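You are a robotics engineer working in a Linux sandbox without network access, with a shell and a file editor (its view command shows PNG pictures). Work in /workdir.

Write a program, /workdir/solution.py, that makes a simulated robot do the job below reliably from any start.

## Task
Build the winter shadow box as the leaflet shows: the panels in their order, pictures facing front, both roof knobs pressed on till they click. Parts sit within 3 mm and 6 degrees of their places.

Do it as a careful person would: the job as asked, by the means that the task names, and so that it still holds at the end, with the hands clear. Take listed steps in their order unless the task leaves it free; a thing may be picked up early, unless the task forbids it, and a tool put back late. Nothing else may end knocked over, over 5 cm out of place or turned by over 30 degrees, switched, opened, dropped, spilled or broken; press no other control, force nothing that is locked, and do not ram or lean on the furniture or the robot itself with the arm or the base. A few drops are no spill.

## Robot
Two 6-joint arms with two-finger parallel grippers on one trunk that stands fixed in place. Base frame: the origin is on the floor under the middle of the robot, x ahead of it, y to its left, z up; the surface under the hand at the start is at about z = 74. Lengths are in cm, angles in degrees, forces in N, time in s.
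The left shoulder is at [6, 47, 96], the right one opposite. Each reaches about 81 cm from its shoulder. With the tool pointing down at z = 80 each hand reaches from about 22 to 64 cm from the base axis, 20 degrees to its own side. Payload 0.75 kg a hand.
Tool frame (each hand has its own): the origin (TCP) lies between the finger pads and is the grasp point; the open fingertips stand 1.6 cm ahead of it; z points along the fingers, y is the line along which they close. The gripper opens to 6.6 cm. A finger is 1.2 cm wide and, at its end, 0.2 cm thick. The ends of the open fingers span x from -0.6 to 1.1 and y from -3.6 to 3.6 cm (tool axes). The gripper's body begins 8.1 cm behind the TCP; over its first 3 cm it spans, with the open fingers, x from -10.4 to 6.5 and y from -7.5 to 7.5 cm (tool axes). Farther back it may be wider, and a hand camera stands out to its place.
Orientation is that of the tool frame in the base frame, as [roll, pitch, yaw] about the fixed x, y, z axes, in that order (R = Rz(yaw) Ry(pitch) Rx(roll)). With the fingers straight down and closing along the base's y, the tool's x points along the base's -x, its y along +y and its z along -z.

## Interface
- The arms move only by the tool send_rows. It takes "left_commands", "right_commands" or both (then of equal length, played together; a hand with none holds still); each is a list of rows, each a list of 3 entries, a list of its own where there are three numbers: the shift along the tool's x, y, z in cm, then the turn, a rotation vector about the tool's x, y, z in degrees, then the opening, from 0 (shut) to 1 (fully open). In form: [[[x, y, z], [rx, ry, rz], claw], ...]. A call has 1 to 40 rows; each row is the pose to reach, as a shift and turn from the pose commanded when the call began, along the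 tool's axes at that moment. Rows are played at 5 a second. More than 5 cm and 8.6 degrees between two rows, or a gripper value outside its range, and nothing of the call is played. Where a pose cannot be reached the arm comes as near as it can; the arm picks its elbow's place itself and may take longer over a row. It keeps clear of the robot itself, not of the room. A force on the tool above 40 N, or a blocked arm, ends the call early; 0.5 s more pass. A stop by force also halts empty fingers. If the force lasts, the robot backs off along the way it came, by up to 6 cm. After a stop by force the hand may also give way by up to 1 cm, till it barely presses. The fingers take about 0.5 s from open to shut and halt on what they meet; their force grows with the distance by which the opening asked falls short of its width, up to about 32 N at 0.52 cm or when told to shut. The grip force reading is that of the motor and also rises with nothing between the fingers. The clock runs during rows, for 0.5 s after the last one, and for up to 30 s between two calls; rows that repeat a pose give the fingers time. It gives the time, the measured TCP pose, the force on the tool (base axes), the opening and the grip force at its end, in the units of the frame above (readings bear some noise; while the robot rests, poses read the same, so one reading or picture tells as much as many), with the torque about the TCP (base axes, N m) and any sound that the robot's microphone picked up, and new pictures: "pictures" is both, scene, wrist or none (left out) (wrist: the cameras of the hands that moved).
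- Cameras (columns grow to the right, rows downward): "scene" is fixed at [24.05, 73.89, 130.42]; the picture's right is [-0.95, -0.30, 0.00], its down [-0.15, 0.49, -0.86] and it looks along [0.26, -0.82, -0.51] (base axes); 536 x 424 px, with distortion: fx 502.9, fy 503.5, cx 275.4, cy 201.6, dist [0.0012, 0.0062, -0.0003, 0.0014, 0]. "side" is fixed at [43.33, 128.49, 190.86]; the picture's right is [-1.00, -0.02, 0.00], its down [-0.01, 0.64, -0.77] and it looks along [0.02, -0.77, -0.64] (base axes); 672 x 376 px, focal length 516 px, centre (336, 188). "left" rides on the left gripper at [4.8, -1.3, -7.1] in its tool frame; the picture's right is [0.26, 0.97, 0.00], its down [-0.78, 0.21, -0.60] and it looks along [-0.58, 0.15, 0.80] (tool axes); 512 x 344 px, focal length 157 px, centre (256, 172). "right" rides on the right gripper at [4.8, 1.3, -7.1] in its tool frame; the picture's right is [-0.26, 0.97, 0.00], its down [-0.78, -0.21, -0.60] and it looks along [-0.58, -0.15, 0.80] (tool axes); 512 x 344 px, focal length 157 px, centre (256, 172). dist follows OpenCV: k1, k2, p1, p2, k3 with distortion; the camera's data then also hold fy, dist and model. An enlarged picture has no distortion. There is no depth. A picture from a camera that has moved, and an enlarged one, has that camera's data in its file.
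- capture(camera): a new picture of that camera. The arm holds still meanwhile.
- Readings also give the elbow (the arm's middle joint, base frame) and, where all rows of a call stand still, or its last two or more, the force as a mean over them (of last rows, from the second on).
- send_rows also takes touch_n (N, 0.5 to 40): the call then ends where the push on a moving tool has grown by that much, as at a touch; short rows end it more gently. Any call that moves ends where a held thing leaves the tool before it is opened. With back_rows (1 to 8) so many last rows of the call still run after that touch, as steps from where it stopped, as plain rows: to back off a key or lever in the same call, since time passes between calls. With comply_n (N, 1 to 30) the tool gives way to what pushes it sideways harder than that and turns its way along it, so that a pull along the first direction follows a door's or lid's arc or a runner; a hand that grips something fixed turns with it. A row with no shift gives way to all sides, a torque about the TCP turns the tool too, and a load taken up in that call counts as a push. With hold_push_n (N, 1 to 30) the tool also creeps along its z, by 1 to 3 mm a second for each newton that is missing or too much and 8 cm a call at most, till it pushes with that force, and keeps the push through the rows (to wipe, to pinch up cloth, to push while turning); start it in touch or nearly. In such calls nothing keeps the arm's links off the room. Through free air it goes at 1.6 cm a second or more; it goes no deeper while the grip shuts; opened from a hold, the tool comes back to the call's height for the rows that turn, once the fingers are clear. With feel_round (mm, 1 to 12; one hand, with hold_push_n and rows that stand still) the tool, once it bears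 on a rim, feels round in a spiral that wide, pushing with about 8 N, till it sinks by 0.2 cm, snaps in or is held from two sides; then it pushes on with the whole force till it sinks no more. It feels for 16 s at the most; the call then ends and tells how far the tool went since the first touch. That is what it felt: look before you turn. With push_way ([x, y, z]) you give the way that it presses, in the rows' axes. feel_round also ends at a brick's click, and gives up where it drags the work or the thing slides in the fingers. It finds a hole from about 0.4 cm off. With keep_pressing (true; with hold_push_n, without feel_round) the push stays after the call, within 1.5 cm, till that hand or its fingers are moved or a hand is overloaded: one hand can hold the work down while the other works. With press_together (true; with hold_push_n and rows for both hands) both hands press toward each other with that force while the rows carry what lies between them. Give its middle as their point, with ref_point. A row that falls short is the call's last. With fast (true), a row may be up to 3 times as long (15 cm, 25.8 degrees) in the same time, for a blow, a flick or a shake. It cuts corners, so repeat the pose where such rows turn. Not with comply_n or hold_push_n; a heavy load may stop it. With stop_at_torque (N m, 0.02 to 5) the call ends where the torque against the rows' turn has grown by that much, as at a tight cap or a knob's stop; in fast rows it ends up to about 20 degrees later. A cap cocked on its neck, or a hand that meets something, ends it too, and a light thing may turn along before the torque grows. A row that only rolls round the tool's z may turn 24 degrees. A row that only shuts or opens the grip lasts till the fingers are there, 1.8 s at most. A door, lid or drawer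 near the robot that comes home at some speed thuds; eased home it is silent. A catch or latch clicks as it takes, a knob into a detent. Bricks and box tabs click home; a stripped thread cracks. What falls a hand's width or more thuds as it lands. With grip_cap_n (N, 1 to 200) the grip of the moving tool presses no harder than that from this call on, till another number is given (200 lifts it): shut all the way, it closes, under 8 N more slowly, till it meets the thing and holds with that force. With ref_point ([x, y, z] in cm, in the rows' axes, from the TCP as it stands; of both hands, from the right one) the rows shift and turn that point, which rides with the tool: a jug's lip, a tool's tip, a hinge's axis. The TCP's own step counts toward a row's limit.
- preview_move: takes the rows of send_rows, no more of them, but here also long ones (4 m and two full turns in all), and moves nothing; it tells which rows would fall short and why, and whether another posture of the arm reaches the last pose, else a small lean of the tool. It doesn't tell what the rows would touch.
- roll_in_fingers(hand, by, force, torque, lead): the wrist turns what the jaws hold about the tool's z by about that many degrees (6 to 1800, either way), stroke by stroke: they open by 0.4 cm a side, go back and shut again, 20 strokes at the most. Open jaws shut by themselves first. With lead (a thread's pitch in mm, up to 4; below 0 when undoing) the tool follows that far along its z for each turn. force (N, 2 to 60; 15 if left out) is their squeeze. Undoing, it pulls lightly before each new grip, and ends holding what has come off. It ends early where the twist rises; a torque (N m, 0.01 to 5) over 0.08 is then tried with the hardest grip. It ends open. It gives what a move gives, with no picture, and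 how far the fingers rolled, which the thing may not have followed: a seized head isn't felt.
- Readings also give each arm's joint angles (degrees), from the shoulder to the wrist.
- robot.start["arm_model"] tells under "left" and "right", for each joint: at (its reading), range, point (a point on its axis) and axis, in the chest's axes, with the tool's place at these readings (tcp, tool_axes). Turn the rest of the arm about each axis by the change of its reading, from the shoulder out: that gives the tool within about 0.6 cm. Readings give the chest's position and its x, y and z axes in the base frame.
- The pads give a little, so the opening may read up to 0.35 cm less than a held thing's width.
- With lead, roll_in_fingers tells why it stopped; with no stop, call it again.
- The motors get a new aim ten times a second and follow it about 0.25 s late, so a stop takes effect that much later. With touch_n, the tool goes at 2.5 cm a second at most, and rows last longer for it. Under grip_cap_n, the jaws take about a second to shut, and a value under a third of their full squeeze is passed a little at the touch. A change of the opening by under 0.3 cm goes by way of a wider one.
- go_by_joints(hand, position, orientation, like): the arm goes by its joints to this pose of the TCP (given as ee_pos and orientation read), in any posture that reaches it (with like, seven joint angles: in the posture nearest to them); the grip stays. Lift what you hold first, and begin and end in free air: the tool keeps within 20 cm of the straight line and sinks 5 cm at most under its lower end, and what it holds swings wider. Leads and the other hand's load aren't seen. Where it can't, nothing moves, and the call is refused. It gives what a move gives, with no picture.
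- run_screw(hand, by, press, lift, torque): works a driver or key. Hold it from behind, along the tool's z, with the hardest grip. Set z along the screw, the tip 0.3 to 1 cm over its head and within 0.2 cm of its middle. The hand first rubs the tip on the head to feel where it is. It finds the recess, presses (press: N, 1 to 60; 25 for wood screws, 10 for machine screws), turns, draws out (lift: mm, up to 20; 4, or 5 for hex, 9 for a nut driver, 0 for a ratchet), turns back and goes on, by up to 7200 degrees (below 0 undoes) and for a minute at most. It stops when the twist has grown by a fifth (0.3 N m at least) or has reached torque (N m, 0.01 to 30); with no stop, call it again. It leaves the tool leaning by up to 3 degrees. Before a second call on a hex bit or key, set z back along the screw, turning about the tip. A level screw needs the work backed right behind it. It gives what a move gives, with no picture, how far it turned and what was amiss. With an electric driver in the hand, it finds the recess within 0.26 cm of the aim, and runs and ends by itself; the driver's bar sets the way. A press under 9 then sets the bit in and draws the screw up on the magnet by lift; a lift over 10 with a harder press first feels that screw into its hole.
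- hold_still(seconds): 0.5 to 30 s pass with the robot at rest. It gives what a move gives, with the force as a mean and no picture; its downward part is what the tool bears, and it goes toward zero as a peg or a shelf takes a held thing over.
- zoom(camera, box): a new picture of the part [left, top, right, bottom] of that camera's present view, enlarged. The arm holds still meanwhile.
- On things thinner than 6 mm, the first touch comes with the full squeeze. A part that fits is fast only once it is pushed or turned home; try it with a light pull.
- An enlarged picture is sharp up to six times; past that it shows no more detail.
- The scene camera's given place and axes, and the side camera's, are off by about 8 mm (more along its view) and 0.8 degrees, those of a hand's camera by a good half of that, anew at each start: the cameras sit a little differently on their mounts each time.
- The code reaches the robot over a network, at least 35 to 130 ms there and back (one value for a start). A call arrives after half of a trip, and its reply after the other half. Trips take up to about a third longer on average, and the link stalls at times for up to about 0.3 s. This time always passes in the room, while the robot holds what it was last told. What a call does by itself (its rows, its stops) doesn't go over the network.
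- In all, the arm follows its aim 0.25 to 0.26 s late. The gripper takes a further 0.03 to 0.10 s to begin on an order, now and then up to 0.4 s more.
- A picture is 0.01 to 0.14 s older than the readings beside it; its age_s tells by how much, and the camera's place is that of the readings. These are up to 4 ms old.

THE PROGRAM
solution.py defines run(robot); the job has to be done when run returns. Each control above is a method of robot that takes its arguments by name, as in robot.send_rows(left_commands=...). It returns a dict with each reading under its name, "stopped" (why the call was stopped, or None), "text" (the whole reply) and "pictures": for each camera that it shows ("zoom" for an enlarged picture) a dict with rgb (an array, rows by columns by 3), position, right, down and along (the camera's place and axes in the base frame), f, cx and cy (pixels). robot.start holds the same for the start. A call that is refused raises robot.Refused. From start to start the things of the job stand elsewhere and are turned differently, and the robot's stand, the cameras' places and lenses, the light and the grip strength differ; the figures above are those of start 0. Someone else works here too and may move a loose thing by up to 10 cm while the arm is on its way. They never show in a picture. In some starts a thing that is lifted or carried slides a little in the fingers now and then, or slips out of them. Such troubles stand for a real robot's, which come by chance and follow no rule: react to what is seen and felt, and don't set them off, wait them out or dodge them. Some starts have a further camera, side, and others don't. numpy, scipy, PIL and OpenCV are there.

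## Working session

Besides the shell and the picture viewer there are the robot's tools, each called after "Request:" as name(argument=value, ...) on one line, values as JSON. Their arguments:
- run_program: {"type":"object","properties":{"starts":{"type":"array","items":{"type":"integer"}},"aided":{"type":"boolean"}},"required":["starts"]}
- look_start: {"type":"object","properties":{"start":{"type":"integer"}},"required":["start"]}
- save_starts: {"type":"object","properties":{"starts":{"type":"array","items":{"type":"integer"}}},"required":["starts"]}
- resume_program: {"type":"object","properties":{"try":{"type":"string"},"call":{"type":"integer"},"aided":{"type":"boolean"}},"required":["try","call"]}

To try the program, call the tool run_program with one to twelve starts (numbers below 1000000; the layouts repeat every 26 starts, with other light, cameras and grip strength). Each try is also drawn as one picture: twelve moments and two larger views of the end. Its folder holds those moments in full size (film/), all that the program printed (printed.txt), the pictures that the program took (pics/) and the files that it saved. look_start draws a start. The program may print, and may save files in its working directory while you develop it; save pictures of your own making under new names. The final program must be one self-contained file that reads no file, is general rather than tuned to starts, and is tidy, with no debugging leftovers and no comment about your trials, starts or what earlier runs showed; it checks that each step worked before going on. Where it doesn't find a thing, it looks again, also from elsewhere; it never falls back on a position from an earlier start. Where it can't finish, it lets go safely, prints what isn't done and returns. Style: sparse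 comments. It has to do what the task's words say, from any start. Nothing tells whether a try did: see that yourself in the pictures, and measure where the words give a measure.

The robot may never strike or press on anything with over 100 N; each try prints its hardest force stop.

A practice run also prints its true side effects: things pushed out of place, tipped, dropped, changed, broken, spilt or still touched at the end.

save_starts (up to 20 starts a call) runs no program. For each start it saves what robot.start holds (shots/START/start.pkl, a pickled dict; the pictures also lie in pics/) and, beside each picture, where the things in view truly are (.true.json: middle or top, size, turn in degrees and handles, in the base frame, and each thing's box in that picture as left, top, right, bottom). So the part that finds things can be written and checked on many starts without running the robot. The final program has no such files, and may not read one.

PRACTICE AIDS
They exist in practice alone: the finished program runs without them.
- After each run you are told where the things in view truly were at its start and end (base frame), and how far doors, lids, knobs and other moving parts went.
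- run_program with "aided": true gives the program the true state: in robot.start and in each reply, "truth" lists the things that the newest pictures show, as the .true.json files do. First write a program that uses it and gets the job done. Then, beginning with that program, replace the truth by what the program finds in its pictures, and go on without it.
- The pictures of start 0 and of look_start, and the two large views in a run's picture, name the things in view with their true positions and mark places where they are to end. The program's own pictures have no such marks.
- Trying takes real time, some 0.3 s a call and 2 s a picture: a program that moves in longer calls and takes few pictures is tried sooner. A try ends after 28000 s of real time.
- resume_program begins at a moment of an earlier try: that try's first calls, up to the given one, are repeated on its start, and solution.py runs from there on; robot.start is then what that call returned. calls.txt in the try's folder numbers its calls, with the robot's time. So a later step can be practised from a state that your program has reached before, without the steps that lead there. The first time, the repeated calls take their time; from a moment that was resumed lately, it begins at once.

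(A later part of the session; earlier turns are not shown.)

```bash
cd /workdir && cat src/f_job.py
```

```text
# ---------------------------------------------------------------- grips

class Grip:
    """One way to hold a thing: the tool's pose in the thing's axes as the jaws meet it, and once they are snug."""

    def __init__(self, cost, point, heading, tilt, gap, askew=0, axes=np.eye(3)):
        self.cost, self.gap, self.askew, self.kind = cost, gap, askew, self
        self.snug = tips_at(point, axes @ rot(Z, heading + 180) @ rot(Y, tilt) @ DOWN)
        pivot = pose(point - 0.6 * rot(Z, heading)[:, 0])
        self.tool = pivot @ pose(R=rot(Z, askew)) @ inv(pivot) @ self.snug


def panel_grips():
    """By the top bar; a panel beyond that reach is taken by its corner, with the jaws askew."""
    grips = []
    for heading, side in ((0, -1), (180, 1)):
        grips += [Grip(abs(tilt - 35) / 20 + abs(x - 1.5) / 3, (side * x, 0, 9.05), heading, tilt, 3)
                  for tilt in range(20, 71, 5) for x in (0, 1.5, 3, 4.2)]
        grips += [Grip(2 + abs(tilt - 55) / 20 + (askew / 15) ** 2, (side * 5.3, 0, 8.1), heading, tilt, 3.4, askew)
                  for tilt in range(45, 71, 5) for askew in range(-48, 49, 4)]
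    return grips


def loose_grips(panel):
    """For a fallen panel: by its faces anywhere along its rim, or, through its window, by the edges of a bar."""
    grips, middle = [], panel.shape.middle
    for x, z in [(x, z) for x in (-5.6, -3, 0, 3, 5.6) for z in (0.8, 3, 5, 7, 9.2) if abs(x) > 5 or abs(z - 5) > 4]:
        for heading, tilt in itertools.product((0, 180), range(-180, 180, 15)):
            grip = Grip(abs(x) / 3 + (9.2 - z) / 2, (x, 0, z), heading, tilt, 2.2)
            if grip.tool[:3, 2] @ unit(middle - (x, 0, z)) > 0.4:
                grips.append(grip)
    bars = [(x, 0.6 if "arch" in panel.name else 9.4, 0) for x in (-3, 0, 3)] + [(x, 7 - 4 * ("arch" in panel.name), 90) for x in (-5.8, 5.8)]
    for (x, z, turn), face, heading, tilt in itertools.product(bars * ("sky" not in panel.name), (1, -1), (0, 180), range(-48, 49, 8)):
        depth = 0.5 * abs(math.sin(math.radians(tilt))) + 0.35
        grips.append(Grip(6 + abs(tilt) / 15 + abs(x) / 3, (x, face * depth, z), heading + turn, tilt, 2.6, axes=rot(X, -90 * face)))
    return grips


def round_grips(height, gap):
    """From any side; at the end of the arm's reach the fingertips may stay a little short of the middle."""
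    grips = []
    for tilt, short in [(t, 0) for t in (0, 8, -8, 16, -16, 25, -25, 35, -35, 45, -45, -52, -58)] + [(t, 0.1 * gap) for t in (45, -52, -58)]:
        for heading in range(0, 360, 10):
            point = rot(Z, heading) @ (-short * np.sign(tilt), 0, height + 0.5 * abs(math.sin(math.radians(tilt))))
            grips.append(Grip(abs(tilt) / 10 + 0.5 * (tilt < 0) + 10 * short, point, heading, tilt, gap))
            grips[-1].kind = tilt
    return grips


def roof_grips():
    return [Grip(abs(tilt - 10) / 15 + cost, (0, 0, 0.9 + 0.6 * abs(math.sin(math.radians(tilt)))), heading, tilt, gap)
            for heading, gap, cost in ((0, 4.2, 0), (180, 4.2, 0), (90, 6.6, 2.5), (270, 6.6, 2.5)) for tilt in range(-55, 56, 5)]


def tamp_grips(height, headings):
    return [Grip(abs(tilt) / 10, (0, 0, height), heading, tilt, 0) for heading in headings for tilt in range(-32, 33, 8)]


def frame_grips():
    return [Grip(abs(tilt - 15) / 30 + abs(y + 2.6) / 2, (x, y, 8), heading, tilt, 4.6)
            for x in (-6.8, 6.8) for y in (-6.2, -4.4, -2.6, -0.8, 1) for heading in (90, 270) for tilt in range(-45, 46, 15)]


def strain(q):
    """How awkward a posture is; a stretched arm feels its own friction as a large force."""
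    bend, roll, pitch = np.degrees(q[2:5])
    spare = np.degrees(np.minimum(q - LIMITS[0], LIMITS[1] - q)).min()
    return (np.maximum([(52 - bend) / 12, (35 - pitch) / 12, (abs(roll) - 60) / 30, (6 - spare) / 1.5], 0) ** 2).sum()


def backed(T, cm):
    """A tool pose drawn back and up."""
    return shifted(T, cm * unit(Z - T[:3, 2]))


def turns(point, count):
    return [pose(point, rot(Z, 360 * i / count)) for i in range(count)]


def box_round(middle, half):
    return np.add(middle, np.multiply(half, [(x, y, z) for x in (-1, 1) for y in (-1, 1) for z in (-1, 1)]))


# ---------------------------------------------------------------- taking and putting

class Hands(Seeker):

    def __init__(self, robot):
        super().__init__(robot)
        self.rests = {}

    def fits(self, arm, T, gap, pts, margin, lift=5):
        """Whether the hand can come down to a pose, and leave it again."""
        shape = gripper_shape(gap, arm.side)
        return (all(arm.joints(P, spare=1) is not None for P in (T, backed(T, lift))) and self.room(shape, T, pts[:0]) > 0.5
                and all(self.room(shape, backed(T, cm), pts, False) > margin for cm in (0, lift / 3, lift)))

    def choose(self, thing, grips, use):
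        """The best arm and grip; use(arm, grip) tells the added cost of working with them, or None."""
        W, options, costs = thing.world(), [], {}
        own = apply(W, thing.shape.skin[:0 if thing.fallen and thing in self.panels else None])
        for arm in self.arms:
            pts = self.obstacles(arm, [self.other(arm), thing])
            for grip in grips:
                q = arm.joints(W @ grip.tool, spare=1)
                if q is not None and not (thing.fallen and arm.joints(shifted(W @ grip.tool, 11 * Z), q, 4) is None):
                    options.append((grip.cost + strain(q), arm, grip, pts))
        best, least, margin = None, np.inf, 0.25 if thing.fallen else 0.5
        for cost, arm, grip, pts in sorted(options, key=lambda o: o[0]):
            if cost >= least:
                break
            if (arm, grip.kind) not in costs:
                costs[arm, grip.kind] = use(arm, grip)
            more, T = costs[arm, grip.kind], W @ grip.tool
            if more is not None and cost + more < least and self.fits(arm, T, grip.gap, pts, margin) and self.fits(arm, T, grip.gap, own, 0.2):
                best, least = (arm, grip), cost + more
        note("choose", thing.name, best and (best[0].name, round(least, 1), best[1].tool[:3, 3], best[1].tool[:3, 2], best[1].askew, np.degrees(best[0].joints(W @ best[1].tool)).round()))
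        return best

    def landing(self, arm, thing, tool, gap, parent, places):
        """Of the places, the easiest at which to set down a thing held so: (cost, place)."""
        pts, options = self.obstacles(arm, [self.other(arm), thing]), []
        for place in places:
            qs = [arm.joints(parent.world() @ shifted(place, (0, 0, up)) @ tool, spare=5) for up in (0, 5)]
            if all(q is not None for q in qs):
                options.append((max(map(strain, qs)) + 0.3 * abs(qs[0][5]), place))
        for margin, penalty in ((1.0, 0), (0.3, 2)):
            for cost, place in sorted(options, key=lambda o: o[0]):
                T = parent.world() @ place @ tool
                high = pts[pts[:, 2] > apply(T, TIPS)[2]]
                if self.fits(arm, T, gap, high, margin) and self.fits(arm, shifted(T, (0, 0, 3)), gap, high, margin):
                    return cost + penalty, place
        return None, None

    def reach(self, thing, arm, grip):
        """Bring the fingers to a grip on a thing, looking at it on the way."""
        if thing.parent is not self.other(arm):
            self.aside(self.other(arm))
        arm.grip, was = grip.gap / 6.6, thing.world()
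        self.travel(arm, backed(was @ grip.tool, 8 if thing is self.frame else 5.5))
        self.sight(arm, thing)
        if not self.fits(arm, thing.world() @ grip.tool, grip.gap, self.obstacles(arm, [thing]), 0 if thing.fallen else 0.2):
            raise Trouble("the %s cannot be gripped as planned" % thing.name)
        if apart(was, thing.world())[0] > 1.5:
            arm.glide(backed(thing.world() @ grip.tool, 5.5))
        arm.glide(backed(thing.world() @ grip.tool, 2.4), pace=1)
        self.sight(arm, thing)
        goal = thing.world() @ grip.tool
        arm.glide(backed(goal, 1), pace=0.8)
        for _ in range(4):
            arm.glide(goal, pace=0.25, ease=0.4)
            off = np.linalg.norm(apply(arm.T, TIPS) - apply(goal, TIPS))
            if off < 0.17:
                break
        note("reach", thing.name, apply(arm.T, TIPS) - apply(goal, TIPS))
        if off > 0.6:
            raise Trouble("the fingers do not get round the %s" % thing.name)

    def take(self, thing, arm, grip):
        """Shut the fingers on a thing; tells how it stood."""
        self.reach(thing, arm, grip)
        if thing in self.panels and thing.parent is self.table:
            arm.go_on(arm.pose_at(arm.goal) @ pose(0.7 * Z))
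        stood = thing.world()
        held = inv(grip.snug) @ grip.tool @ inv(arm.T) @ stood
        held[1, 3] = inv(grip.snug)[1, 3]
        arm.fingers(0)
        note("gap", arm.gap, arm.force, arm.reply[arm.name + "_gripper_force"])
        if arm.gap < 0.06:
            arm.fingers(grip.gap)
            if thing.fallen and thing.parent is self.table:
                self.fall(thing, stood)
            raise Trouble("the fingers have missed the %s" % thing.name)
        self.rests[thing] = [] if thing.parent in self.arms else [(thing.parent, thing.T)]
        self.belief.put(thing, held, spread(0.3, 4) if thing.fallen else spread(0.15, 1.5), arm)
        arm.held, arm.heard = thing, ""
        return stood

    def rise(self, arm, spare):
        """Lift what an arm holds straight up until it is that far above all that is round it."""
        thing, start, pts = arm.held, arm.T, self.obstacles(arm, self.arms)
        own = apply(thing.world(), thing.shape.skin)
        near = spatial.cKDTree(own[:, :2]).query(pts[:, :2])[0] < 0.7
        up = max(pts[near, 2].max(initial=0), self.ground(own).max() + 1) + spare - own[:, 2].min()
        for extra in np.arange(0, 6, 0.7):
            if arm.T[2, 3] > start[2, 3] + up - 0.4 and not (thing in self.panels and 0.3 < arm.gap < 0.7 and extra < 4):
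                return
            arm.glide(shifted(start, (0, 0, up + extra)), pace=0.4, learn=False)
            note("rise", round(up, 1), arm.T[:3, 3] - start[:3, 3], arm.force, arm.gap)
            arm.feel()
        raise Trouble("the %s does not come up" % thing.name)

    def fetch(self, thing, grips, use):
        """Have a thing in a hand, clear of where it stood; gives the arm, or None if no grip will do."""
        for arm in self.arms:
            if arm.held is thing:
                return arm
        for wanted in (self.board, thing):
            if wanted in self.sought:
                self.find(wanted)
        choice = self.choose(thing, grips, use)
        if not choice:
            return None
        arm, grip = choice
        up = self.take(thing, arm, grip)[:3, 2]
        if thing in self.panels:
            self.jolt(0.4 if grip.askew else 0.1)
        if grip.askew:
            # Held askew it binds in its slot, and a stretched arm that is held back would drag the board.
            arm.go_on(shifted(arm.pose_at(arm.goal), 8 * (Z - up)))
            self.press(arm, 2.2, 18, 1)
        self.rise(arm, 3 if grip.askew else 1.6)
        if grip.askew or thing.fallen:
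            self.slide(arm, 0.5 + abs(grip.askew) / 22)
            self.look(arm, corners_of(thing), 2)
            self.slide(arm, 1.5)
            note("snug", arm.gap, twist(grip.snug @ thing.T) * np.r_[1, 1, 1, 57, 57, 57])
        return arm

    def hand_over(self, giver, grips, use):
        """Pass a thing to the other hand, which takes it by one of the grips; gives that arm."""
        thing, taker, tool, gap = giver.held, self.other(giver), inv(giver.held.T), min(6.6, round(giver.gap) + 2.5)
        hand = np.concatenate([apply(backed(tool, cm), gripper_shape(gap, giver.side).skin[::2]) for cm in (0, 3, 6)])
        grips = [g for g in grips if all(self.room(gripper_shape(g.gap, taker.side), backed(g.tool, cm), hand, False) > 0.7 for cm in (0, 3, 6))]
        grips = [(g, g.cost + cost) for g, cost in ((g, use(taker, g.snug)) for g in grips if not g.askew) if cost is not None]
        middle, pts, options = pose(-thing.shape.middle), self.obstacles(None, [thing]), []
        leans = [(X, 0)] + list(itertools.product((X, Y), (35, -35, 70, -70, 100, -100)[:6 if thing.fallen else 2]))
        for x, y, (axis, lean) in itertools.product((31, 38), (0, 10, -10), leans):
            for W in turns((x, y, 99), 24):
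                W = W @ pose(R=rot(axis, lean)) @ middle
                qs = [giver.joints(T, spare=4) for T in (W @ tool, backed(W @ tool, 4))]
                for grip, cost in grips if all(q is not None for q in qs) and strain(qs[0]) < 3 else ():
                    q = taker.joints(W @ grip.tool, spare=6)
                    if q is not None:
                        options.append((cost + strain(q) + strain(qs[0]) + abs(lean) / 35, W, grip))
        for cost, W, grip in sorted(options, key=lambda o: o[0]):
            if (min(self.room(giver.shape, W @ tool, pts), self.room(thing.shape, W, pts)) > 2.5
                    and self.fits(taker, W @ grip.tool, grip.gap, np.concatenate([pts, apply(W, hand)]), 0.7, 6)):
                note("hand over", round(cost, 1), W[:3, 3], W[:3, 2], round(yaw_of(W)), grip.tool[:3, 3], grip.tool[:3, 2])
                self.aside(taker)
                self.travel(giver, W @ tool)
                if thing.fallen:
                    self.sight(giver, thing)
                self.take(thing, taker, grip)
                self.let_go(giver, gap)
                taker.feel()
                return taker
        raise Trouble("the %s cannot be passed to the other hand" % thing.name)

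    def let_go(self, arm, gap):
        arm.relax()
        arm.fingers(gap)
        arm.held = None
        self.withdraw(arm)

    def withdraw(self, arm):
        ways = [backed(arm.T, cm) for cm in (2, 4, 6)]
        arm.glide(*itertools.takewhile(lambda T: arm.joints(T, arm.q) is not None, ways), pace=1, learn=False)

    def set_down(self, arm, place):
        """Put what an arm holds on the table."""
        thing = arm.held
        self.travel(arm, self.table.T @ shifted(place, (0, 0, 4)) @ inv(thing.T))
        self.slide(arm)
        self.look(arm, corners_of(thing), 2)
        goal = self.table.T @ place @ inv(thing.T)
        arm.glide(shifted(goal, (0, 0, 1)), pace=1)
        arm.go_on(shifted(goal, (0, 0, -0.3)))
        arm.feel()
        self.lay(thing, *thing.world()[:2, 3], yaw_of(thing.world()), 0.5, 3)
        self.let_go(arm, min(6.6, arm.gap + 2))

    def free_spot(self, arm, thing, keep_off):
        pts, size = np.concatenate([self.obstacles(None, [thing]), keep_off])[:, :2], np.ptp(thing.shape.skin[:, 0])
        spots = [np.array([x, y * arm.side]) for x in (31, 28, 34) if x + size / 2 < 39 or x == 28 for y in (24, 28, 32, 20, 36, 40, 44)]
        return turns((*max(spots, key=lambda p: min(7 + size / 2, np.linalg.norm(pts - p, axis=1).min())), 0), 24)

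    def park(self, thing, grips, keep_off):
        """Move a thing to a free spot within easy reach."""
< truncated lines 282-428 >
...nate([apply(T, self.frame.shape.skin[::7]) for T in way])
        end = apply(way[-1], self.frame.shape.skin)
        gaps = [np.linalg.norm(pts[:, :2] - light.world()[:2, 3], axis=1).min() for pts in (swept, end)]
        if light.parent is not self.table or gaps[0] < 4.5 or gaps[1] < 7:
            self.park(light, round_grips(0.75, 6.2), swept)

    def carry_frame(self):
        """Take the frame as far along its way as one grip allows."""
        frame, way, reach = self.frame, self.frame_way(), {}
        pts = self.obstacles(None, [frame])

        def use(arm, grip):
            q, worst, count = arm.joints(frame.world() @ grip.tool), 0, 0
            for T in way:
                q = arm.joints(shifted(T, (0, 0, 2.5)) @ grip.tool, q, 8)
                if q is None or strain(q) > 5 or self.room(gripper_shape(2, arm.side), shifted(T, (0, 0, 1)) @ grip.tool, pts) < 0.8:
                    break
                worst, count = max(worst, strain(q)), count + 1
            while count and not self.fits(arm, way[count - 1] @ grip.tool, grip.gap, pts, 0.5, 8):
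                count -= 1
            reach[arm, grip] = count
            return worst + 20 * (1 - count / len(way)) + 4 * (count < len(way)) if count else None

        choice = self.choose(frame, frame_grips(), use)
        if not choice:
            raise Trouble("the frame cannot be reached")
        arm, way, start = choice[0], way[:reach[choice]], frame.world()
        note("carry", len(way), way[-1][:2, 3].round(), round(yaw_of(way[-1])))
        self.take(frame, *choice)
        tool, trim = inv(frame.T), arm.trim
        low, high = ([pose((*T[:2, 3], z), rot(Z, yaw_of(T))) @ tool for T in [start] + way] for z in (start[2, 3] + 0.2, self.table.T[2, 3] + 2.2))
        # At full stretch the frame is too heavy to lift, so it slides until it is near enough.
        far = len(list(itertools.takewhile(lambda q: q[2] < math.radians(56), arm.line(low, 99, arm.q))))
        parts = [low[i:min(i + 4, far + 1)] for i in range(1, far + 1, 4)] + [high[far:far + 1]] * 3 + [high[i:i + 4] for i in range(far + 1, len(high), 4)]
        try:
            for part in filter(None, parts):
                for _ in range(2):
                    if not arm.glide(*part, pace=1):
                        break
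                    part = part[-1:]
                arm.feel()
                note(" carried", twist(inv(part[-1] @ frame.T) @ frame.world()) * np.r_[1, 1, 1, 57, 57, 57], arm.force, arm.gap)
                if np.linalg.norm((arm.T - part[-1])[:2, 3]) > 2 or apart(arm.T, part[-1])[1] > 6:
                    break
        finally:
            T = frame.world()
            self.jolt(0.3)
            self.lay(frame, *T[:2, 3], yaw_of(T), 0.8, 3)
            arm.glide(frame.world() @ tool, pace=0.5, learn=False)
            arm.trim = trim
            arm.glide(frame.world() @ tool, learn=False)
            self.let_go(arm, 4.6)
        self.sight(arm, frame)
        note("frame", truly(self, frame))

    def place_frame(self):
        """Bring the frame to where both arms can work on it, with its front to the robot."""
        for _ in range(7):
            x, y, yaw = np.subtract((*self.frame.T[:2, 3], yaw_of(self.frame.T)), self.work_place())
            if -2 < x < 1 and abs(y) < 2.5 and abs(wrap(yaw)) < 6 and self.on_mat(corners_of(self.frame)).max() < -0.1:
                return
            self.carry_frame()
        raise Trouble("the frame does not get to the work place")

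    def over(self, thing, grips, places, gap, up, angles):
        """Fetch a thing and hold it above the best of its places; gives the arm and that place."""
        def use(arm, grip):
            return self.landing(arm, thing, grip.snug, min(gap, grip.gap), self.frame, places)[0]

        for parked in (False, True):
            arm = self.fetch(thing, grips, use)
            place = arm and self.landing(arm, thing, inv(thing.T), round(min(gap, arm.gap + 1.2), 1), self.frame, places)[1]
            if place is not None:
                break
            if parked:
                raise Trouble("the %s cannot be brought to its place" % thing.name)
            self.park(thing, grips, corners_of(self.frame))
        self.rests[thing].append((self.frame, place))
        self.travel(arm, self.holding(arm, shifted(place, (0, 0, up))))
        self.watch(arm, place[:3, 3] + (0, 0, 1), angles)
        return arm, place

    def leave(self, arm, place, sigma, gap, pts):
        """Let go of a thing at its place and look at it."""
        thing = arm.held
        self.let_go(arm, gap)
        self.belief.put(thing, place, sigma, self.frame)
        thing.fallen = False
        self.check(arm, thing, pts)
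        note("placed", thing.name, twist(inv(place) @ thing.T) * np.r_[1, 1, 1, 57, 57, 57], truly(self, thing), truly(self, self.frame))

    def sits(self, thing, point, cm, deg, holder=None):
        """Whether a thing was last seen upright at a point of the frame."""
        T = inv(self.frame.world()) @ thing.world()
        return (thing.parent is (holder or self.frame) and thing not in self.sought and (np.abs(T[:3, 3] - point) < cm).all()
                and T[2, 2] > math.cos(math.radians(deg)))

    def seat_light(self, light, ring):
        point, scene = (*ring, FLOOR), box_round((*ring, 3.5), (6, 5, 3))
        if not self.sits(light, point, 0.2, 5):
            arm, place = self.over(light, round_grips(0.75, 6.2), turns(point, 24), 4.9, 3.5, ((35, 35), (25, 35), (35, 50), (20, 50)))
            light.buried = 0.5  # its foot is easily taken for the ring's rim
            self.sink(arm, place, RING_TOP - FLOOR, np.zeros((1, 3)), 0.05, scene, 3)
            self.leave(arm, place, spread(0.2, (3, 3, 0)), 4.9, scene)
        if not self.sits(light, point, 0.2, 5):
            raise Trouble("the tea light does not sit in its ring")

    def enter(self, arm, y):
        """Start a held panel in a groove. One corner enters first and leans on its wall, which brings the other inside."""
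        panel, side = arm.held, -np.sign(arm.held.T[2, 0])
        feet, scene = np.array([(side * 6.4, 0, 0), (-side * 6.4, 0, 0), (0, 0, 10)]), box_round((0, y, 16.5), (7.7, 3, 8.5))

        def corner(x, depth, tilt):
            return pose((side * x, y, WALL_TOP - depth), rot(Y, side * tilt)) @ pose((-side * 6.4, 0, 0))

        self.travel(arm, self.holding(arm, corner(6.2, -4, 5)))
        self.watch(arm, (0, y, 16), ((40, 30), (40, 42), (-40, 30), (-40, 42), (25, 35), (-25, 35), (25, 50)))
        self.belief.loosen(panel, spread(0.1, 1))
        for _ in range(8):
            self.check(arm, panel, scene)
            miss = self.miss(panel, pose((0, y, WALL_TOP)), feet)[:2]
            note("feet", miss.ravel(), apply(inv(panel.T), TIPS), truly(self, panel))
            if miss[:, 2].max() < -1.0 and np.abs(miss[:, :2]).max() < 0.5:
                return
            if self.align(arm, corner(6.2, -0.55, 5), feet, [(0.12, 0.12, 0.2)] * 2 + [(0.3, 0.3, 0.3)]):
                arm.go_on(self.holding(arm, corner(6.2, 0.7, 5)), pace=0.3)
                miss = self.miss(panel, corner(6.2, 0.7, 5), feet)
                note("enter", miss.ravel(), arm.force)
                if miss[0, 2] < 0.5:
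                    drift = np.clip(miss[:2].mean(0), -0.25, 0.25) * (1, 0.7, 0)
                    way = corner(6.64, 0.72, 5), corner(6.58, 1.6, 4), corner(6.4, 2.4, 1.5)
                    arm.go_on(*(self.holding(arm, shifted(place, -drift)) for place in way), pace=0.3)
                    note("enter", self.miss(panel, way[-1], feet).ravel(), arm.force)
                arm.feel()
        raise Trouble("the %s does not enter its groove" % panel.name)

    def insert(self, panel, y):
        frame, pts = self.frame, self.obstacles(None, [panel])
        scene = box_round((0, y, 9), (7.7, 5, 4.5))

        def at(height):
            return pose((0, y, height))

        def lowest(arm, tool):
            """How low the hand can take the panel."""
            shape, poses = gripper_shape(1.1, arm.side), ((h, frame.world() @ at(h) @ tool) for h in np.arange(FLOOR + 0.2, 9, 0.3))
            return next((h for h, T in poses if arm.joints(T, spare=2) is not None and self.room(shape, T, pts) > 0.4), None)

        def use(arm, tool):
            if abs(tool[1, 1]) < 0.7 or tool[2, 0] < 0.1:
                return None
            lean = pose(R=rot(Y, -5 * np.sign(tool[0, 2])))
            places = at(FLOOR + 5), at(WALL_TOP) @ lean, at(WALL_TOP + 4.5) @ lean
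            qs = [arm.joints(frame.world() @ place @ tool, spare=3) for place in places]
            h = None if any(q is None for q in qs) else lowest(arm, tool)
            return h and (h - FLOOR) / 2 + max(map(strain, qs))

        if panel.parent is not frame:
            arm = self.fetch(panel, loose_grips(panel) if panel.fallen else panel_grips(), lambda arm, grip: min(7, use(arm, grip.snug) or 7))
            if not arm:
                raise Trouble("the %s cannot be reached" % panel.name)
            note("use", use(arm, inv(panel.T)))
            if (use(arm, inv(panel.T)) or 7) >= 7:
                arm = self.hand_over(arm, panel_grips(), use)
            self.rests[panel].append((frame, at(FLOOR)))
            self.enter(arm, y)
            pts = self.obstacles(None, [panel])
            h = lowest(arm, inv(panel.T))
            if h:
                arm.go_on(*(self.holding(arm, at(z)) for z in (max(h, WALL_TOP - 3.2), h)), pace=0.7)
                note("down", h, self.miss(panel, at(h), np.zeros((1, 3))).ravel(), arm.force)
                self.check(arm, panel, scene)
                note("down", self.miss(panel, at(h), np.zeros((1, 3))).ravel(), truly(self, panel))
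                if not self.sits(panel, (0, y, h), (1.5, 0.5, 1.5), 5, arm):
                    raise Trouble("the %s does not slide down its groove" % panel.name)
            self.leave(arm, at(FLOOR), spread((0.05, 0.02, 0.9), (0.1, 0.3, 0.1)), 1.1, scene)
        if not self.sits(panel, (0, y, FLOOR), 0.3, 3):
            self.tamp(panel, tamp_grips(PANEL_TOP + 0.6, (90, 270)), panel.T[2, 3] - FLOOR + 1, 9, scene)
        if not self.sits(panel, (0, y, FLOOR), 0.3, 3):
            raise Trouble("the %s is not down in its groove" % panel.name)

    def lay_roof(self):
        roof, point = self.roof, (0, PEGS[0][1], WALL_TOP)
        scene, keys = box_round(point, (8, 7, 4)), np.array([(x, 0, 0) for x, _ in PEGS])
        if not self.sits(roof, point, 0.25, 2):
            arm, place = self.over(roof, roof_grips(), turns(point, 2), 6.6, 4.5, ((35, 40), (-35, 40), (20, 50), (-20, 50)))
            self.sink(arm, place, PEG_TOP - WALL_TOP, keys, 0.08, scene, 3)
            self.leave(arm, place, spread((0.1, 0.1, 0.4), (2, 2, 0.5)), min(6.6, arm.gap + 2), scene)
        if not self.sits(roof, point, 0.25, 2):
            raise Trouble("the roof does not lie on the walls")

    def press_knob(self, knob, peg):
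        point, scene = (*peg, WALL_TOP + ROOF_THICK), box_round((*peg, 12.5), (5, 5, 3))
        clicked = False
        if not self.sits(knob, point, (0.4, 0.4, 1.1), 25):
            arm, place = self.over(knob, round_grips(0.6, 4.2), turns(point, 24), 3.5, 4, ((35, 25), (-35, 25), (20, 35), (-20, 35)))
            self.sink(arm, place, PEG_TOP - point[2], np.zeros((1, 3)), 0.04, scene, 9)
            self.press(arm, 1.5, 12)
            self.leave(arm, place, spread((0.1, 0.1, 0.3), (2, 2, 0)), 3.5, scene)
            clicked = arm.clicked()
        if not clicked:
            # A click between two moves is not heard; then a firm press and the knob's height must tell.
            self.tamp(knob, tamp_grips(KNOB_TOP + 0.6, range(0, 360, 30)), 2.5, 12, scene)
        if not self.sits(knob, point, 0.4 if clicked else 0.3, 10):
            raise Trouble("the knob has not clicked on")

    # ------------------------------------------------------------ when a step fails

    def trace(self, arm, thing):
        """See whether a thing that has left the fingers is where it came from or where it was to go."""
        lost = thing.world()
        self.let_go(arm, 3)
        for parent, T in self.rests[thing]:
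            if np.linalg.norm((parent.world() @ T - lost)[:2, 3]) < 2.5:
                self.belief.put(thing, T, spread(0.15, 2), parent)
                if self.look(arm, corners_of(thing), 2).get(thing, 0) > 0.55:
                    return
        self.fall(thing, lost)

    def free_hands(self):
        for arm in self.arms:
            if arm.held and arm.gap < 0.06:
                self.trace(arm, arm.held)
            elif arm.held:
                self.rise(arm, 2)
            elif self.room(arm.shape, arm.T, self.obstacles(arm)) < 2:
                self.withdraw(arm)

    def recover(self):
        self.free_hands()
        if self.frame in self.sought:
            self.find(self.frame)
        for thing in [n for n in self.sought if n.fallen]:
            self.seek(thing)

    def persist(self, step, *args):
        for attempt in range(5):
            try:
                if attempt:
                    self.recover()
                return step(*args)
            except Trouble as trouble:
                note("TROUBLE", trouble)
                if attempt == 4:
                    raise

    def steps(self):
        yield "finding the parts", self.survey
        for light in self.lights:
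            yield "room for the frame", self.clear_way, light
        yield "the frame's place", self.place_frame
        for i, (light, ring) in enumerate(zip(self.lights, RINGS)):
            yield "tea light %d" % (i + 1), self.seat_light, light, ring
            yield "the frame's place", self.place_frame
        for panel, y in zip(self.panels, GROOVES):
            yield panel.name, self.insert, panel, y
        yield "roof", self.lay_roof
        for i, (knob, peg) in enumerate(zip(self.knobs, PEGS)):
            yield "knob %d" % (i + 1), self.press_knob, knob, peg

    def finish(self):
        """Put down whatever is still held and take the hands away."""
        with contextlib.suppress(Trouble, self.robot.Refused):
            self.free_hands()
        for arm in self.arms:
            with contextlib.suppress(Trouble, self.robot.Refused):
                if arm.held:
                    self.park(arm.held, [], np.zeros((1, 3)))
            with contextlib.suppress(Trouble, self.robot.Refused):
                if arm.held:
                    self.let_go(arm, 6.6)
                self.aside(arm)


def run(robot):
    job = Job(robot)
    steps = list(job.steps())
    try:
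        while steps:
            checkpoint(job)
            job.persist(*steps[0][1:])
            steps.pop(0)
        print("The shadow box is built.")
    except (Trouble, robot.Refused) as trouble:
        print("Stopped: %s. Not done: %s." % (trouble, ", ".join(dict.fromkeys(step[0] for step in steps))))
    finally:
        job.finish()
```

```bash
cd /workdir && sed -n 280,430p src/f_job.py
```

```text
    def park(self, thing, grips, keep_off):
        """Move a thing to a free spot within easy reach."""
        def landing(arm, tool, gap, up=0):
            return self.landing(arm, thing, tool, gap, self.table, [shifted(T, up * Z) for T in self.free_spot(arm, thing, keep_off)])

        arm = self.fetch(thing, grips, lambda arm, grip: landing(arm, grip.snug, grip.gap)[0])
        for up in (0, 0.4, 0.8) if arm else ():
            place = landing(arm, inv(thing.T), round(min(6.6, arm.gap + 2), 1), up)[1]
            if place is not None:
                self.set_down(arm, place)
                return self.sight(arm, thing)
        raise Trouble("the %s cannot be reached" % thing.name)

    def press(self, arm, cm, newtons, way=-1):
        """Go straight down or up by at most cm, or to a click, with up to that force where it does not give."""
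        line, start, push = arm.pose_at(arm.goal), arm.T[2, 3], 0
        aim = line.copy()
        while push <= newtons and way * (arm.T[2, 3] - start) < cm and not arm.clicked():
            height = arm.T[2, 3]
            aim[2, 3] = way * max(way * aim[2, 3], way * height + 0.35)
            stopped, drift = arm.bear(aim, -way * push), (arm.T - line)[:2, 3]
            note("press", push, arm.T[:3, 3] - line[:3, 3], arm.force, arm.gap, arm.heard)
            if stopped or np.linalg.norm(drift) > 0.8 or -way * arm.force[2] > 10 + newtons:
                break
            aim[:2, 3] = line[:2, 3] + np.clip((aim - line)[:2, 3] - 0.6 * drift, -0.3, 0.3)
            push += max(1, newtons / 6) * (way * (arm.T[2, 3] - height) < 0.12)
        arm.relax()
        arm.feel()

    # ------------------------------------------------------------ working at the frame

    def watch(self, arm, at, angles):
        """Bring the other hand's camera to where it sees a point of the frame."""
        watcher, at = self.other(arm), apply(self.frame.world(), at)
        pts, shape = self.obstacles(watcher), gripper_shape(6.6, watcher.side)
        for (turn, rise), far in ((a, f) for a in angles + ((0, 35), (0, 55)) for f in (25, 29, 34)):
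            way = rot(Z, -watcher.side * turn) @ rot(X, watcher.side * rise) @ (watcher.side * Y)
            T = self.viewpoint(at, at + far * way)
            q = watcher.joints(T, spare=3)
            if q is not None and q[2] > 0.7 and self.room(shape, T, pts) > 2.6:
                watcher.grip = 1.0
                note("watch", turn, rise, far)
                if apart(watcher.T, T)[0] > 2:
                    self.travel(watcher, T)
                return
        raise Trouble("no place to watch from")

    def check(self, arm, thing, pts):
        """Look at a thing at the frame with the other hand's camera and with the arm's own."""
        things = [n for n in self.things if n is thing or self.frame in n.chain()]
        for doubt in (0.1, 0.6, 1.8):
            self.belief.loosen(self.frame, spread((doubt, doubt, 0), (0, 0, 3 * doubt)))
            if arm.held:
                self.slide(arm, 0.9 + doubt)
            elif doubt > 0.1:
                self.belief.loosen(thing, spread(doubt / 2, 3 * doubt))
            other = self.look(self.other(arm), apply(self.frame.world(), pts), 1 + doubt, things)
            covered = arm.held and thing not in self.missed
            own = self.look(arm, apply(self.frame.world(), pts), 1 + doubt, things)
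            if self.frame in other and (thing in other or covered or doubt > 1 and thing in own):
                return
        if self.frame not in other:
            self.sought.append(self.frame)
        elif not arm.held:
            self.fall(thing, thing.world())
        raise Trouble("the %s is not to be seen at the frame" % thing.name)

    def miss(self, thing, place, keys):
        return apply(inv(self.frame.world()) @ thing.world(), keys) - apply(place, keys)

    def holding(self, arm, place):
        """The tool pose that has the held thing at a place in the frame's axes."""
        return self.frame.world() @ place @ inv(arm.held.T)

    def align(self, arm, place, keys, within):
        """Hold a thing at a place, its key points within that much; tells whether it was seen from near enough to go on."""
        before = self.miss(arm.held, place, keys)
        near = (np.abs(before) < (0.8, 0.8, 1.2)).all()
        if before[:, 2].min() < -0.2:
            arm.glide(shifted(arm.T, (0, 0, 1 - before[:, 2].min())), pace=0.5, learn=False)
        for move in range(5 if near else 1):
            arm.sneak(self.holding(arm, place))
            arm.feel()
            if (np.abs(self.miss(arm.held, place, keys)) < np.multiply(within, 1 + move / 4)).all():
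                break
        note("align", move, before.ravel(), '->', self.miss(arm.held, place, keys).ravel())
        return near

    def sink(self, arm, place, meet, keys, within, pts, newtons):
        """Lower a held thing until it is in the ring or on the pegs that it meets at a height above its place."""
        arm.heard = ""
        for _ in range(10):
            self.check(arm, arm.held, pts)
            miss = self.miss(arm.held, place, keys)
            note("sink", miss.ravel(), truly(self, arm.held), truly(self, self.frame))
            if miss[:, 2].max() < 0.65 * meet and np.abs(miss[:, :2]).max() < 0.3:
                return
            if self.align(arm, shifted(place, (0, 0, meet + 0.35)), keys, (within, within, 0.15)):
                self.press(arm, meet + 0.8, newtons)
                note("sunk", self.miss(arm.held, place, keys).ravel(), arm.force)
                if arm.clicked():
                    return
        raise Trouble("the %s does not go down into its place" % arm.held.name)

    def tamp(self, thing, grips, cm, newtons, pts):
        """Press a thing at the frame down with shut fingers, and look at it."""
        choice = self.choose(thing, grips, lambda arm, grip: 0)
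        if not choice:
            raise Trouble("the %s cannot be pressed down" % thing.name)
        self.reach(thing, *choice)
        arm = choice[0]
        arm.heard = ""
        self.press(arm, cm, newtons)
        self.withdraw(arm)
        self.belief.loosen(thing, spread((0.05, 0.02, 0.7), 1))
        self.watch(arm, pts.mean(0), ((35, 30), (-35, 30), (20, 45), (-20, 45)))
        self.check(arm, thing, pts)


# ---------------------------------------------------------------- the job

class Job(Hands):

    def work_place(self):
        edge = apply(self.board.world(), (0, -15, 0))[0]
        return min(31.0, edge - 10.5), 0.0, -90.0

    def frame_way(self):
        """Poses along which the frame can be carried to the work place."""
        x, y, yaw = start = (*self.frame.T[:2, 3], yaw_of(self.frame.T))
        gx, gy, goal = self.work_place()
        pts, turn, ways = self.obstacles(None, [self.frame] + self.lights), wrap(goal - yaw), []
        options = [[], [(gx, y, yaw)]]
        for tx in (gx, 30.5, 32):
            options += [[(tx, gy, yaw), (tx, gy, yaw + turn)]] + [[(tx, y, yaw), (tx, ty, yaw), (tx, ty, yaw + turn)] for ty in (y, gy)]
        for vias in options:
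            corners = np.array([start] + vias + [(gx, gy, yaw + turn)])
            way = np.concatenate([np.linspace(a, b, math.ceil(np.abs((b - a) / (2, 2, 8)).max()) + 1)[1:] for a, b in zip(corners, corners[1:])])
            way = [self.table.T @ pose((x, y, 0), rot(Z, yaw)) for x, y, yaw in way]
            rooms = [min(2.0, self.room(self.frame.shape, shifted(T, (0, 0, 1)), pts, False)) for T in way]
            ways.append((min(rooms[2:] or rooms) + np.mean(rooms) - 0.01 * len(way), way))
        note("frame way", [round(w[0], 2) for w in ways])
        return max(ways, key=lambda w: w[0])[1]

    def clear_way(self, light):
        if not light.known:
            return
        way = self.frame_way()
        swept = np.concatenate([apply(T, self.frame.shape.skin[::7]) for T in way])
        end = apply(way[-1], self.frame.shape.skin)
        gaps = [np.linalg.norm(pts[:, :2] - light.world()[:2, 3], axis=1).min() for pts in (swept, end)]
```

```bash
cd /workdir && cat src/e_bench.py src/e_fall.py
```

```text
# ---------------------------------------------------------------- the bench

DOWN = np.diag([-1.0, 1, -1])
TIPS = np.array([0.42, 0, 1.6])
STAND = np.array([(17, y, z) for y in np.arange(-60, 60, 1.5) for z in (78, 81, 84)])  # the front of the robot's own stand


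def facing(z, x):
    """Tool axes that point along z, with the camera side towards x."""
    z = unit(z)
    y = unit(np.cross(z, x))
    return np.c_[np.cross(y, z), y, z]


def tips_at(p, R):
    return pose(np.asarray(p, float) - R @ TIPS, R)


def corners_of(thing):
    return apply(thing.world(), thing.shape.corners.reshape(-1, 3))


class Bench:
    """The robot, what it knows of the things before it, and its ways to look and to get about."""

    def __init__(self, robot):
        self.robot, self.belief = robot, Belief()
        self.table = self.belief.add("table")
        self.belief.put(self.table, pose((0, 0, 74)), spread((0, 0, 0.3), 0))
        self.left, self.right = self.arms = [Arm(robot, name, self.belief) for name in SIDE]
        self.left.both = self.right.both = self.arms
        add = self.belief.add
        self.board, self.frame, self.roof = add("board", board_shape()), add("frame", frame_shape()), add("roof", roof_shape())
        self.panels = [add(name + " panel", panel_shape(name)) for name in PANELS]
        self.lights = [add("tea light", light_shape()) for _ in RINGS]
        self.knobs = [add("knob", knob_shape()) for _ in PEGS]
        self.things = [self.board, self.frame, self.roof] + self.panels + self.lights + self.knobs
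        self.sought, self.missed, self.board_missed = list(self.things), [], False
        self.frame.need = 0.55  # its grooves also fit fairly well when shifted by a few

    def other(self, arm):
        return self.left if arm is self.right else self.right

    def on_mat(self, pts):
        """How far points lie inside the mat's edge."""
        if not self.board.known:
            return np.ones(len(pts))
        return ((38.5, 15) - np.abs(apply(inv(self.board.world()), pts)[:, :2])).min(1)

    def ground(self, pts):
        return self.table.T[2, 3] + MAT_TOP * (self.on_mat(pts) > -0.3)

    def lay(self, thing, x, y, yaw, cm, deg):
        """Believe a thing to lie on the table, the mat or the mat's edge, within cm and deg."""
        T, size = pose((x, y, 0), rot(Z, yaw)), np.ptp(thing.shape.skin[:, 0])
        inside, middle = self.on_mat(apply(T, thing.shape.skin)).max(), self.on_mat(T[None, :3, 3])[0]
        askew = inside > -cm and middle < cm + 0.3
        T[2, 3] = MAT_TOP * (0.6 if askew else middle > 0)
        tilt = min(5, 25 / size) if askew else 0.05
        self.belief.put(thing, T, spread((cm, cm, 0.25 if askew else 0.02), (tilt, tilt, deg)), self.table)
        thing.buried, thing.fallen = 0.0, False

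    # ------------------------------------------------------------ room to move

    def obstacles(self, arm=None, without=()):
        """Points on all that an arm must keep clear of."""
        skip = set(without) | {arm}
        pts = [apply(n.world(), n.shape.skin) for n in self.things if n.known and not skip & set(n.chain())]
        if arm and self.other(arm) not in skip:
            other = self.other(arm)
            joints = links(other.shoulder, other.q)[1]
            ball = 4.5 * np.vstack([np.eye(3), -np.eye(3)])
            pts += [apply(other.T, other.shape.skin[::3]), (np.linspace(joints[2], joints[3], 12)[:, None] + ball).reshape(-1, 3)]
        return np.concatenate(pts + [STAND])

    def room(self, shape, T, pts, floor=True):
        """The gap between a shape at a pose and the nearest of the points or the ground, up to 3 cm."""
        corners = apply(T, shape.corners.reshape(-1, 3))
        least = min(3.0, (corners[:, 2] - self.ground(corners)).min() + 0.2) if floor else 3.0
        near = apply(inv(T), pts[((pts > corners.min(0) - 3) & (pts < corners.max(0) + 3)).all(1)])
        return (shape.solids[..., :3] @ near.T + shape.solids[..., 3:]).max(1).min(initial=least)

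    def route(self, arm, goal):
        """Readings by which an arm gets to a goal, clear of everything."""
        pts, hand = self.obstacles(arm), gripper_shape(round(max(arm.gap, 6.6 * arm.grip), 1), arm.side)

        def room(q):
            T = arm.pose_at(q)
            load = self.room(arm.held.shape, T @ arm.held.T, pts) if arm.held else 3
            return min(self.room(hand, T, pts), load)

        ends = [(q, room(q)) for q in (arm.q, goal)]

        def clear(a, b):
            n = int(np.abs(b - a) @ (55, 55, 45, 25, 25, 14) / 1.5) + 2
            for s in self.belief.rng.permutation(np.linspace(0, 1, n)):
                q = a + s * (b - a)
                if room(q) < min([2.2] + [min(0.65 * r, r - 0.1) + 3 * np.abs(q - end).sum() for end, r in ends]):
                    return False
            return True

        if clear(arm.q, goal):
            return [goal]
        for attempt in range(150):
            vias = []
            for end in (arm.q, goal):
                lift = self.belief.rng.uniform(0, 0.3 + 0.004 * attempt)
                via = end + lift * np.array([0, -1, 0.4, 0, 0.4, 0]) + self.belief.rng.normal(size=6) * 0.003 * attempt
                vias.append(np.clip(via, *LIMITS))
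            way = [arm.q] + vias + [goal]
            if all(clear(a, b) for a, b in zip(way, way[1:])):
                return way[1:]
        raise Trouble("no free way for the %s arm" % arm.name)

    def travel(self, arm, T):
        goal = arm.joints(T)
        if goal is None:
            raise Trouble("the %s arm cannot reach" % arm.name)
        for pace in (3, 1.5):
            stopped = arm.swing(self.route(arm, goal), pace)
            arm.feel()
            if not stopped:
                return
        raise Trouble("the %s arm was stopped: %s" % (arm.name, stopped))

    def aside(self, arm):
        """Take an arm out of the other's way."""
        T = tips_at((27, 33 * arm.side, 101), facing((0.2, 0, -1), -X))
        if apart(arm.T, T)[0] > 6:
            self.travel(arm, T)

    # ------------------------------------------------------------ looking

    def view(self, arm, pts=None, margin=1.0):
        """A picture from a hand, enlarged to show the points, or else all that lies clear of the fingers."""
        lens, size = arm.lens, np.array(arm.lens["rgb"].shape[1::-1], float)
        lo, hi = size * (0.2266, 0), size * (0.7734, 0.5465)
        if pts is not None:
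            P = apply(inv(arm.camera.world()), np.reshape(pts, (-1, 3)))
            depth = np.maximum(P[:, 2:], 2)
            uv, pad = lens["f"] * P[:, :2] / depth + (lens["cx"], lens["cy"]), lens["f"] * margin / depth
            lo, hi = np.clip((uv - pad).min(0), 0, size), np.clip((uv + pad).max(0), 0, size)
        half = size / 2 * np.clip(((hi - lo) / size).max(), 1 / 6, 0.9)
        mid = np.clip((lo + hi) / 2, half, size - half)
        box = np.round(np.r_[mid - half, mid + half], 1).tolist()
        return self.taken(arm, self.robot.zoom(camera=arm.name, box=box)["pictures"]["zoom"])

    def taken(self, arm, pic):
        """The joints creep at rest, so each picture's own place counts as a reading."""
        arm.follow(camera_pose(pic) @ inv(arm.mount), arm.q)
        return View(pic, arm.camera)

    def study(self, view, things=None):
        """Fit the known things to a picture; tells those that were seen."""
        seen, self.missed = self.belief.match(view, [n for n in things or self.things if not set(n.chain()) & set(self.sought)])
        note("  look", view.camera.name, {n.name: round(float(s), 2) for n, s in seen.items()}, "MISSED %s" % [n.name for n in self.missed] if self.missed else "")
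        if self.board in self.missed and self.board_missed:
            self.sought.append(self.board)
        if self.board in (*seen, *self.missed):
            self.board_missed = self.board in self.missed
        return seen

    def slide(self, arm, much=1.0):
        """Allow that a held thing has slid in the fingers."""
        self.belief.shake([arm.held], much * spread((0.35, 0.03, 0.35), (0.4, 3, 0.4)), arm.T @ pose(TIPS))

    def jolt(self, cm):
        """Allow that the board has been dragged, with all that lies on it."""
        things = [n for n in self.things if n.parent is self.table and self.on_mat(corners_of(n)).max() > 0]
        self.belief.shake(things, spread((cm, cm, 0), (0, 0, 1.5 * cm)), self.board.world())

    def look(self, arm, pts=None, margin=1.0, things=None):
        return self.study(self.view(arm, pts, margin), things)

    def viewpoint(self, at, eye, up=Z):
        """The tool pose that has its camera at eye and sees a point clear of the fingers."""
        return pose(eye, facing(np.subtract(at, eye), up) @ rot(Y, 5)) @ pose((-4.8, 0, 7.1))

    def calibrate(self, arm):
        """Learn from the fingertips where the camera truly sits on the hand."""
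        good = 0
        for attempt, gap in enumerate((6.6, 3.5, 5, 3.5, 6.6, 4)):
            if attempt % 2 == 0:
                self.travel(arm, tips_at((30 + attempt, 36 * arm.side, 92), facing((0.1 * attempt, 0.1 * arm.side, -1), arm.side * Y)))
            for _ in range(2):
                arm.fingers(gap, pictures="wrist")
            tips = arm.shape.edges[:, :6].reshape(-1, 3)
            seen, _ = self.belief.match(self.view(arm, apply(arm.T, tips), 0.8), [arm])
            good += arm in seen
            note("  fingers", arm.name, seen.values(), arm.camera.T[:3, 3])
            if good == 2:
                return
        raise Trouble("the %s camera does not show its fingers" % arm.name)


# ---------------------------------------------------------------- finding what has fallen

def marks(panel):
    """Points on a panel's faces that lack its paint and so tell its top from its foot: the window's end, or the moon."""
    if "sky" in panel.name:
        return np.array([(1.7, -0.2, z) for z in (7.2, 7.5, 7.8)])
    return np.array([(x, y, 1.6 if "arch" in panel.name else 8.3) for x in range(-4, 5) for y in (-0.2, 0.2)])


class Seeker(Finder):

    def __init__(self, robot):
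        super().__init__(robot)
        self.mat_grey = {}

    def keep(self, view, thing):
        """Fix a picture as it was taken. For a white thing it is dimmed until the grey mat no longer passes for white."""
        camera, blocks = view.camera, self.belief.blocks(view, margin=400)
        mat = self.belief.colours(view, apply(self.board.world(), [(x, y, 0) for x in np.arange(-37.5, 38, 2) for y in np.arange(-13.5, 14, 2)]))
        if len(mat) > 30:
            self.mat_grey[camera] = np.median(mat)
        if PALE[thing.shape.paint]:
            view.img, view.levels = 76 * np.maximum(view.img / self.mat_grey.get(camera, 120) - 0.45, 0), {}
        view.camera, view.hands = Node(camera.name, np.zeros(0, int)), {arm: blocks[arm] for arm in self.arms}
        view.camera.T, view.camera.basis = camera.world(), np.zeros((6, 0))
        return view

    def likely_spots(self, thing, views, near, level, tree):
        """Points near a place, within touch of something, round which two pictures show the thing's paint."""
        size, painted = thing.shape.size, 0
        spots = self.belief.rng.uniform((-20, -20, 0.2), (20, 20, 18), (800000 // 4 ** level, 3)) + (*near[:2], self.table.T[2, 3])
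        for view in views:
            P = apply(inv(view.camera.world()), spots)
            width = int(1.4 * size * view.f / np.median(P[:, 2]) / 2 ** level) + 1
            paint, uv = cv2.blur(view.maps(level)[1][thing.shape.paint], (width, width)), view.project(P)
            u, v = np.clip(uv / 2 ** level + 1, 0, np.subtract(paint.shape[::-1], 1)).astype(int).T
            painted = painted + view.inside(uv) * (paint[v, u] > 0.3 / size ** 0.8)
        spots = spots[(painted >= 2) & (spots[:, 0] < 70)]
        return spots[np.minimum(tree.query(spots, distance_upper_bound=size)[0], spots[:, 2] - self.ground(spots)) < size]

    def tumbles(self, thing, views, last, level, sway):
        """The poses, swayed by about so many degrees from its last one, in which a thing best fits the pictures' edges."""
        shape, pitch, rng, pts = thing.shape, 0.27 * 2 ** level, self.belief.rng, self.obstacles(None, [thing])
        tree, keys = spatial.cKDTree(pts), np.array([(0, 0, 0), 2 * shape.middle, shape.size * X * (level > 0)])

        def scored(R, spots):
            score = 0
            for view in views:
                back = inv(view.camera.world())
                S = thinned(outline(shape, back @ pose(spots[0] - R @ shape.middle, R), view, 2 ** level + 1, 400), 40)
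                uv = view.project(np.float32(S["pts"]) + np.float32((spots - spots[0]) @ back[:3, :3].T)[:, None])
                score = score + view.rough_score(uv, S["normal"], S["paint"], level).sum(1)
            return score.max(), pose(spots[score.argmax()] - R @ shape.middle, R)

        def leading(found, count):
            best = []
            for score, T in sorted(found, key=lambda f: -f[0]):
                if (len(best) < count and all(np.abs(apply(T - B, keys)).max() > 2 * pitch for _, B in best)
                        and tree.query(apply(T, shape.middle))[0] > 0.55 * (level == 0) and self.room(shape, T, pts) > -1.5 and apply(T, shape.middle)[0] < 72):
                    best.append((score, T))
            return best

        spots = self.likely_spots(thing, views, last[:3, 3], level, tree)
        angles = rng.normal((yaw_of(last), 0, 0), sway, (400 + 550 * level, 3))
        found = [scored(R, rng.choice(spots, 700)) for R in Rotation.from_euler("ZYX", angles, degrees=True).as_matrix() if len(spots)]
        for count, cm in ((60, 1.3 * pitch), (25, 0.8 * pitch), (12, 0.5 * pitch)):
            found = leading(found, count)
            found += [scored(T[:3, :3] @ cv2.Rodrigues(rng.normal(0, cm / shape.size, 3))[0], rng.normal(apply(T, shape.middle), cm, (80, 3)))
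                      for _, T in found for _ in range(10)]
        return [T for _, T in leading(found, 6)]

    def drop_at(self, thing, T, cm, deg):
        """Believe a thing to lie in any position, within cm and deg."""
        self.belief.put(thing, inv(self.table.T) @ T, 0, self.table)
        self.belief.shake([thing], spread(cm, deg), T @ pose(thing.shape.middle))
        thing.buried, thing.fallen = 0.0, True

    def fall(self, thing, T):
        """Take a thing to have fallen from a pose."""
        self.drop_at(thing, T, 1, 5)
        self.sought.append(thing)

    def right_way_up(self, panel, views, last):
        """Of the four poses in which a panel has the same outline, the true one. It tips over, but hardly spins round."""
        def support(T):
            self.drop_at(panel, T, 0.3, 2)
            colours = np.concatenate([self.belief.colours(view, apply(T, marks(panel))) for view in views])
            return 3 * T[2, 2] + (0.4 - likeness(colours, panel.shape.paint)).sum() / len(marks(panel))

        middle = pose(panel.shape.middle)
        flips = [panel.world() @ middle @ pose(R=np.diag([a, a * b, b])) @ inv(middle) for a in (1, -1) for b in (1, -1)]
        return max((T for T in flips if T[:3, 0] @ last[:3, 0] >= 0), key=support)

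    def spot(self, arm, thing, views, last):
        """Search some pictures for a thing in any position near its last pose; tells whether it is there."""
        level, sway = (2, (35, 25, 70)) if thing in self.panels else (2, (90, 15, 15)) if thing is self.roof else (0, (180, 0, 70))
        guesses, options = self.tumbles(thing, views, last, level, sway), []
        if guesses:
            views = views + [self.keep(self.view(arm, apply(guesses[0], thing.shape.skin), 1.5), thing)]
        for T in guesses:
            self.drop_at(thing, T, 0.15 * 2 ** level + 0.15, 5 if level else 15)
            fits = []
            for view in views * 2:
                self.belief.loosen(thing, spread(0.08, 0.3))
                fits.append(self.belief.fit(view, [thing]))
                if fits[-1]:
                    self.belief.accept(fits[-1])
            fits, T = [f for f in fits[len(views):] if f], thing.world()
            shares, gap = [f["share"][0] for f in fits], self.room(thing.shape, T, self.obstacles(None, [thing]))
            note("    tumble", thing.name, apply(T, thing.shape.middle), T[:3, 2], np.array(shares), round(gap, 1), round(sum(f["merit"] for f in fits)))
            if len(fits) > 2 and min(shares) > 0.5 and np.mean(shares) > 0.68 and -0.9 < gap < 1.3:
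                options.append((sum(f["merit"] for f in fits) + 2 * T[2, 2], T))
        if options:
            T = max(options, key=lambda o: o[0])[1]
            self.drop_at(thing, T, 0.3, 2)
            self.drop_at(thing, self.right_way_up(thing, views, last) if thing in self.panels else T, 0.3, 2 if level else 6)
            self.sought.remove(thing)
            note("spotted", thing.name, thing.T[:3, 2], truly(self, thing))
        thing.known = bool(options)
        return thing.known

    def seek(self, thing):
        """Find a fallen thing: in any position near its last place, or else standing anywhere."""
        last, views = thing.world(), []
        thing.known, (x, y) = False, last[:2, 3]
        at, arms = (np.clip(x, 26, 70), y, self.table.T[2, 3] + 3), sorted(self.arms, key=lambda arm: -arm.side * y)
        for i, dx, dy, z in ((0, -3, 5, 116), (0, 5, 20, 108), (1, -3, 16, 112), (0, -12, 14, 106), (1, 8, 12, 110), (0, 12, 4, 113)):
            arm = arms[i]
            with contextlib.suppress(Trouble):
                self.aside(self.other(arm))
                arm.grip = 1.0
                self.travel(arm, self.viewpoint(at, (np.clip(x + dx, 28, 45), y + dy * arm.side, z), -X))
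                view = self.view(arm)
                self.study(view)
                views.append(self.keep(view, thing))
                if len(views) > 1 and self.spot(arm, thing, views[-3:], last):
                    return
        self.drop_at(thing, last, 1, 5)
        if thing in self.panels:
            raise Trouble("the %s is not to be found" % thing.name)
        self.find(thing)
```

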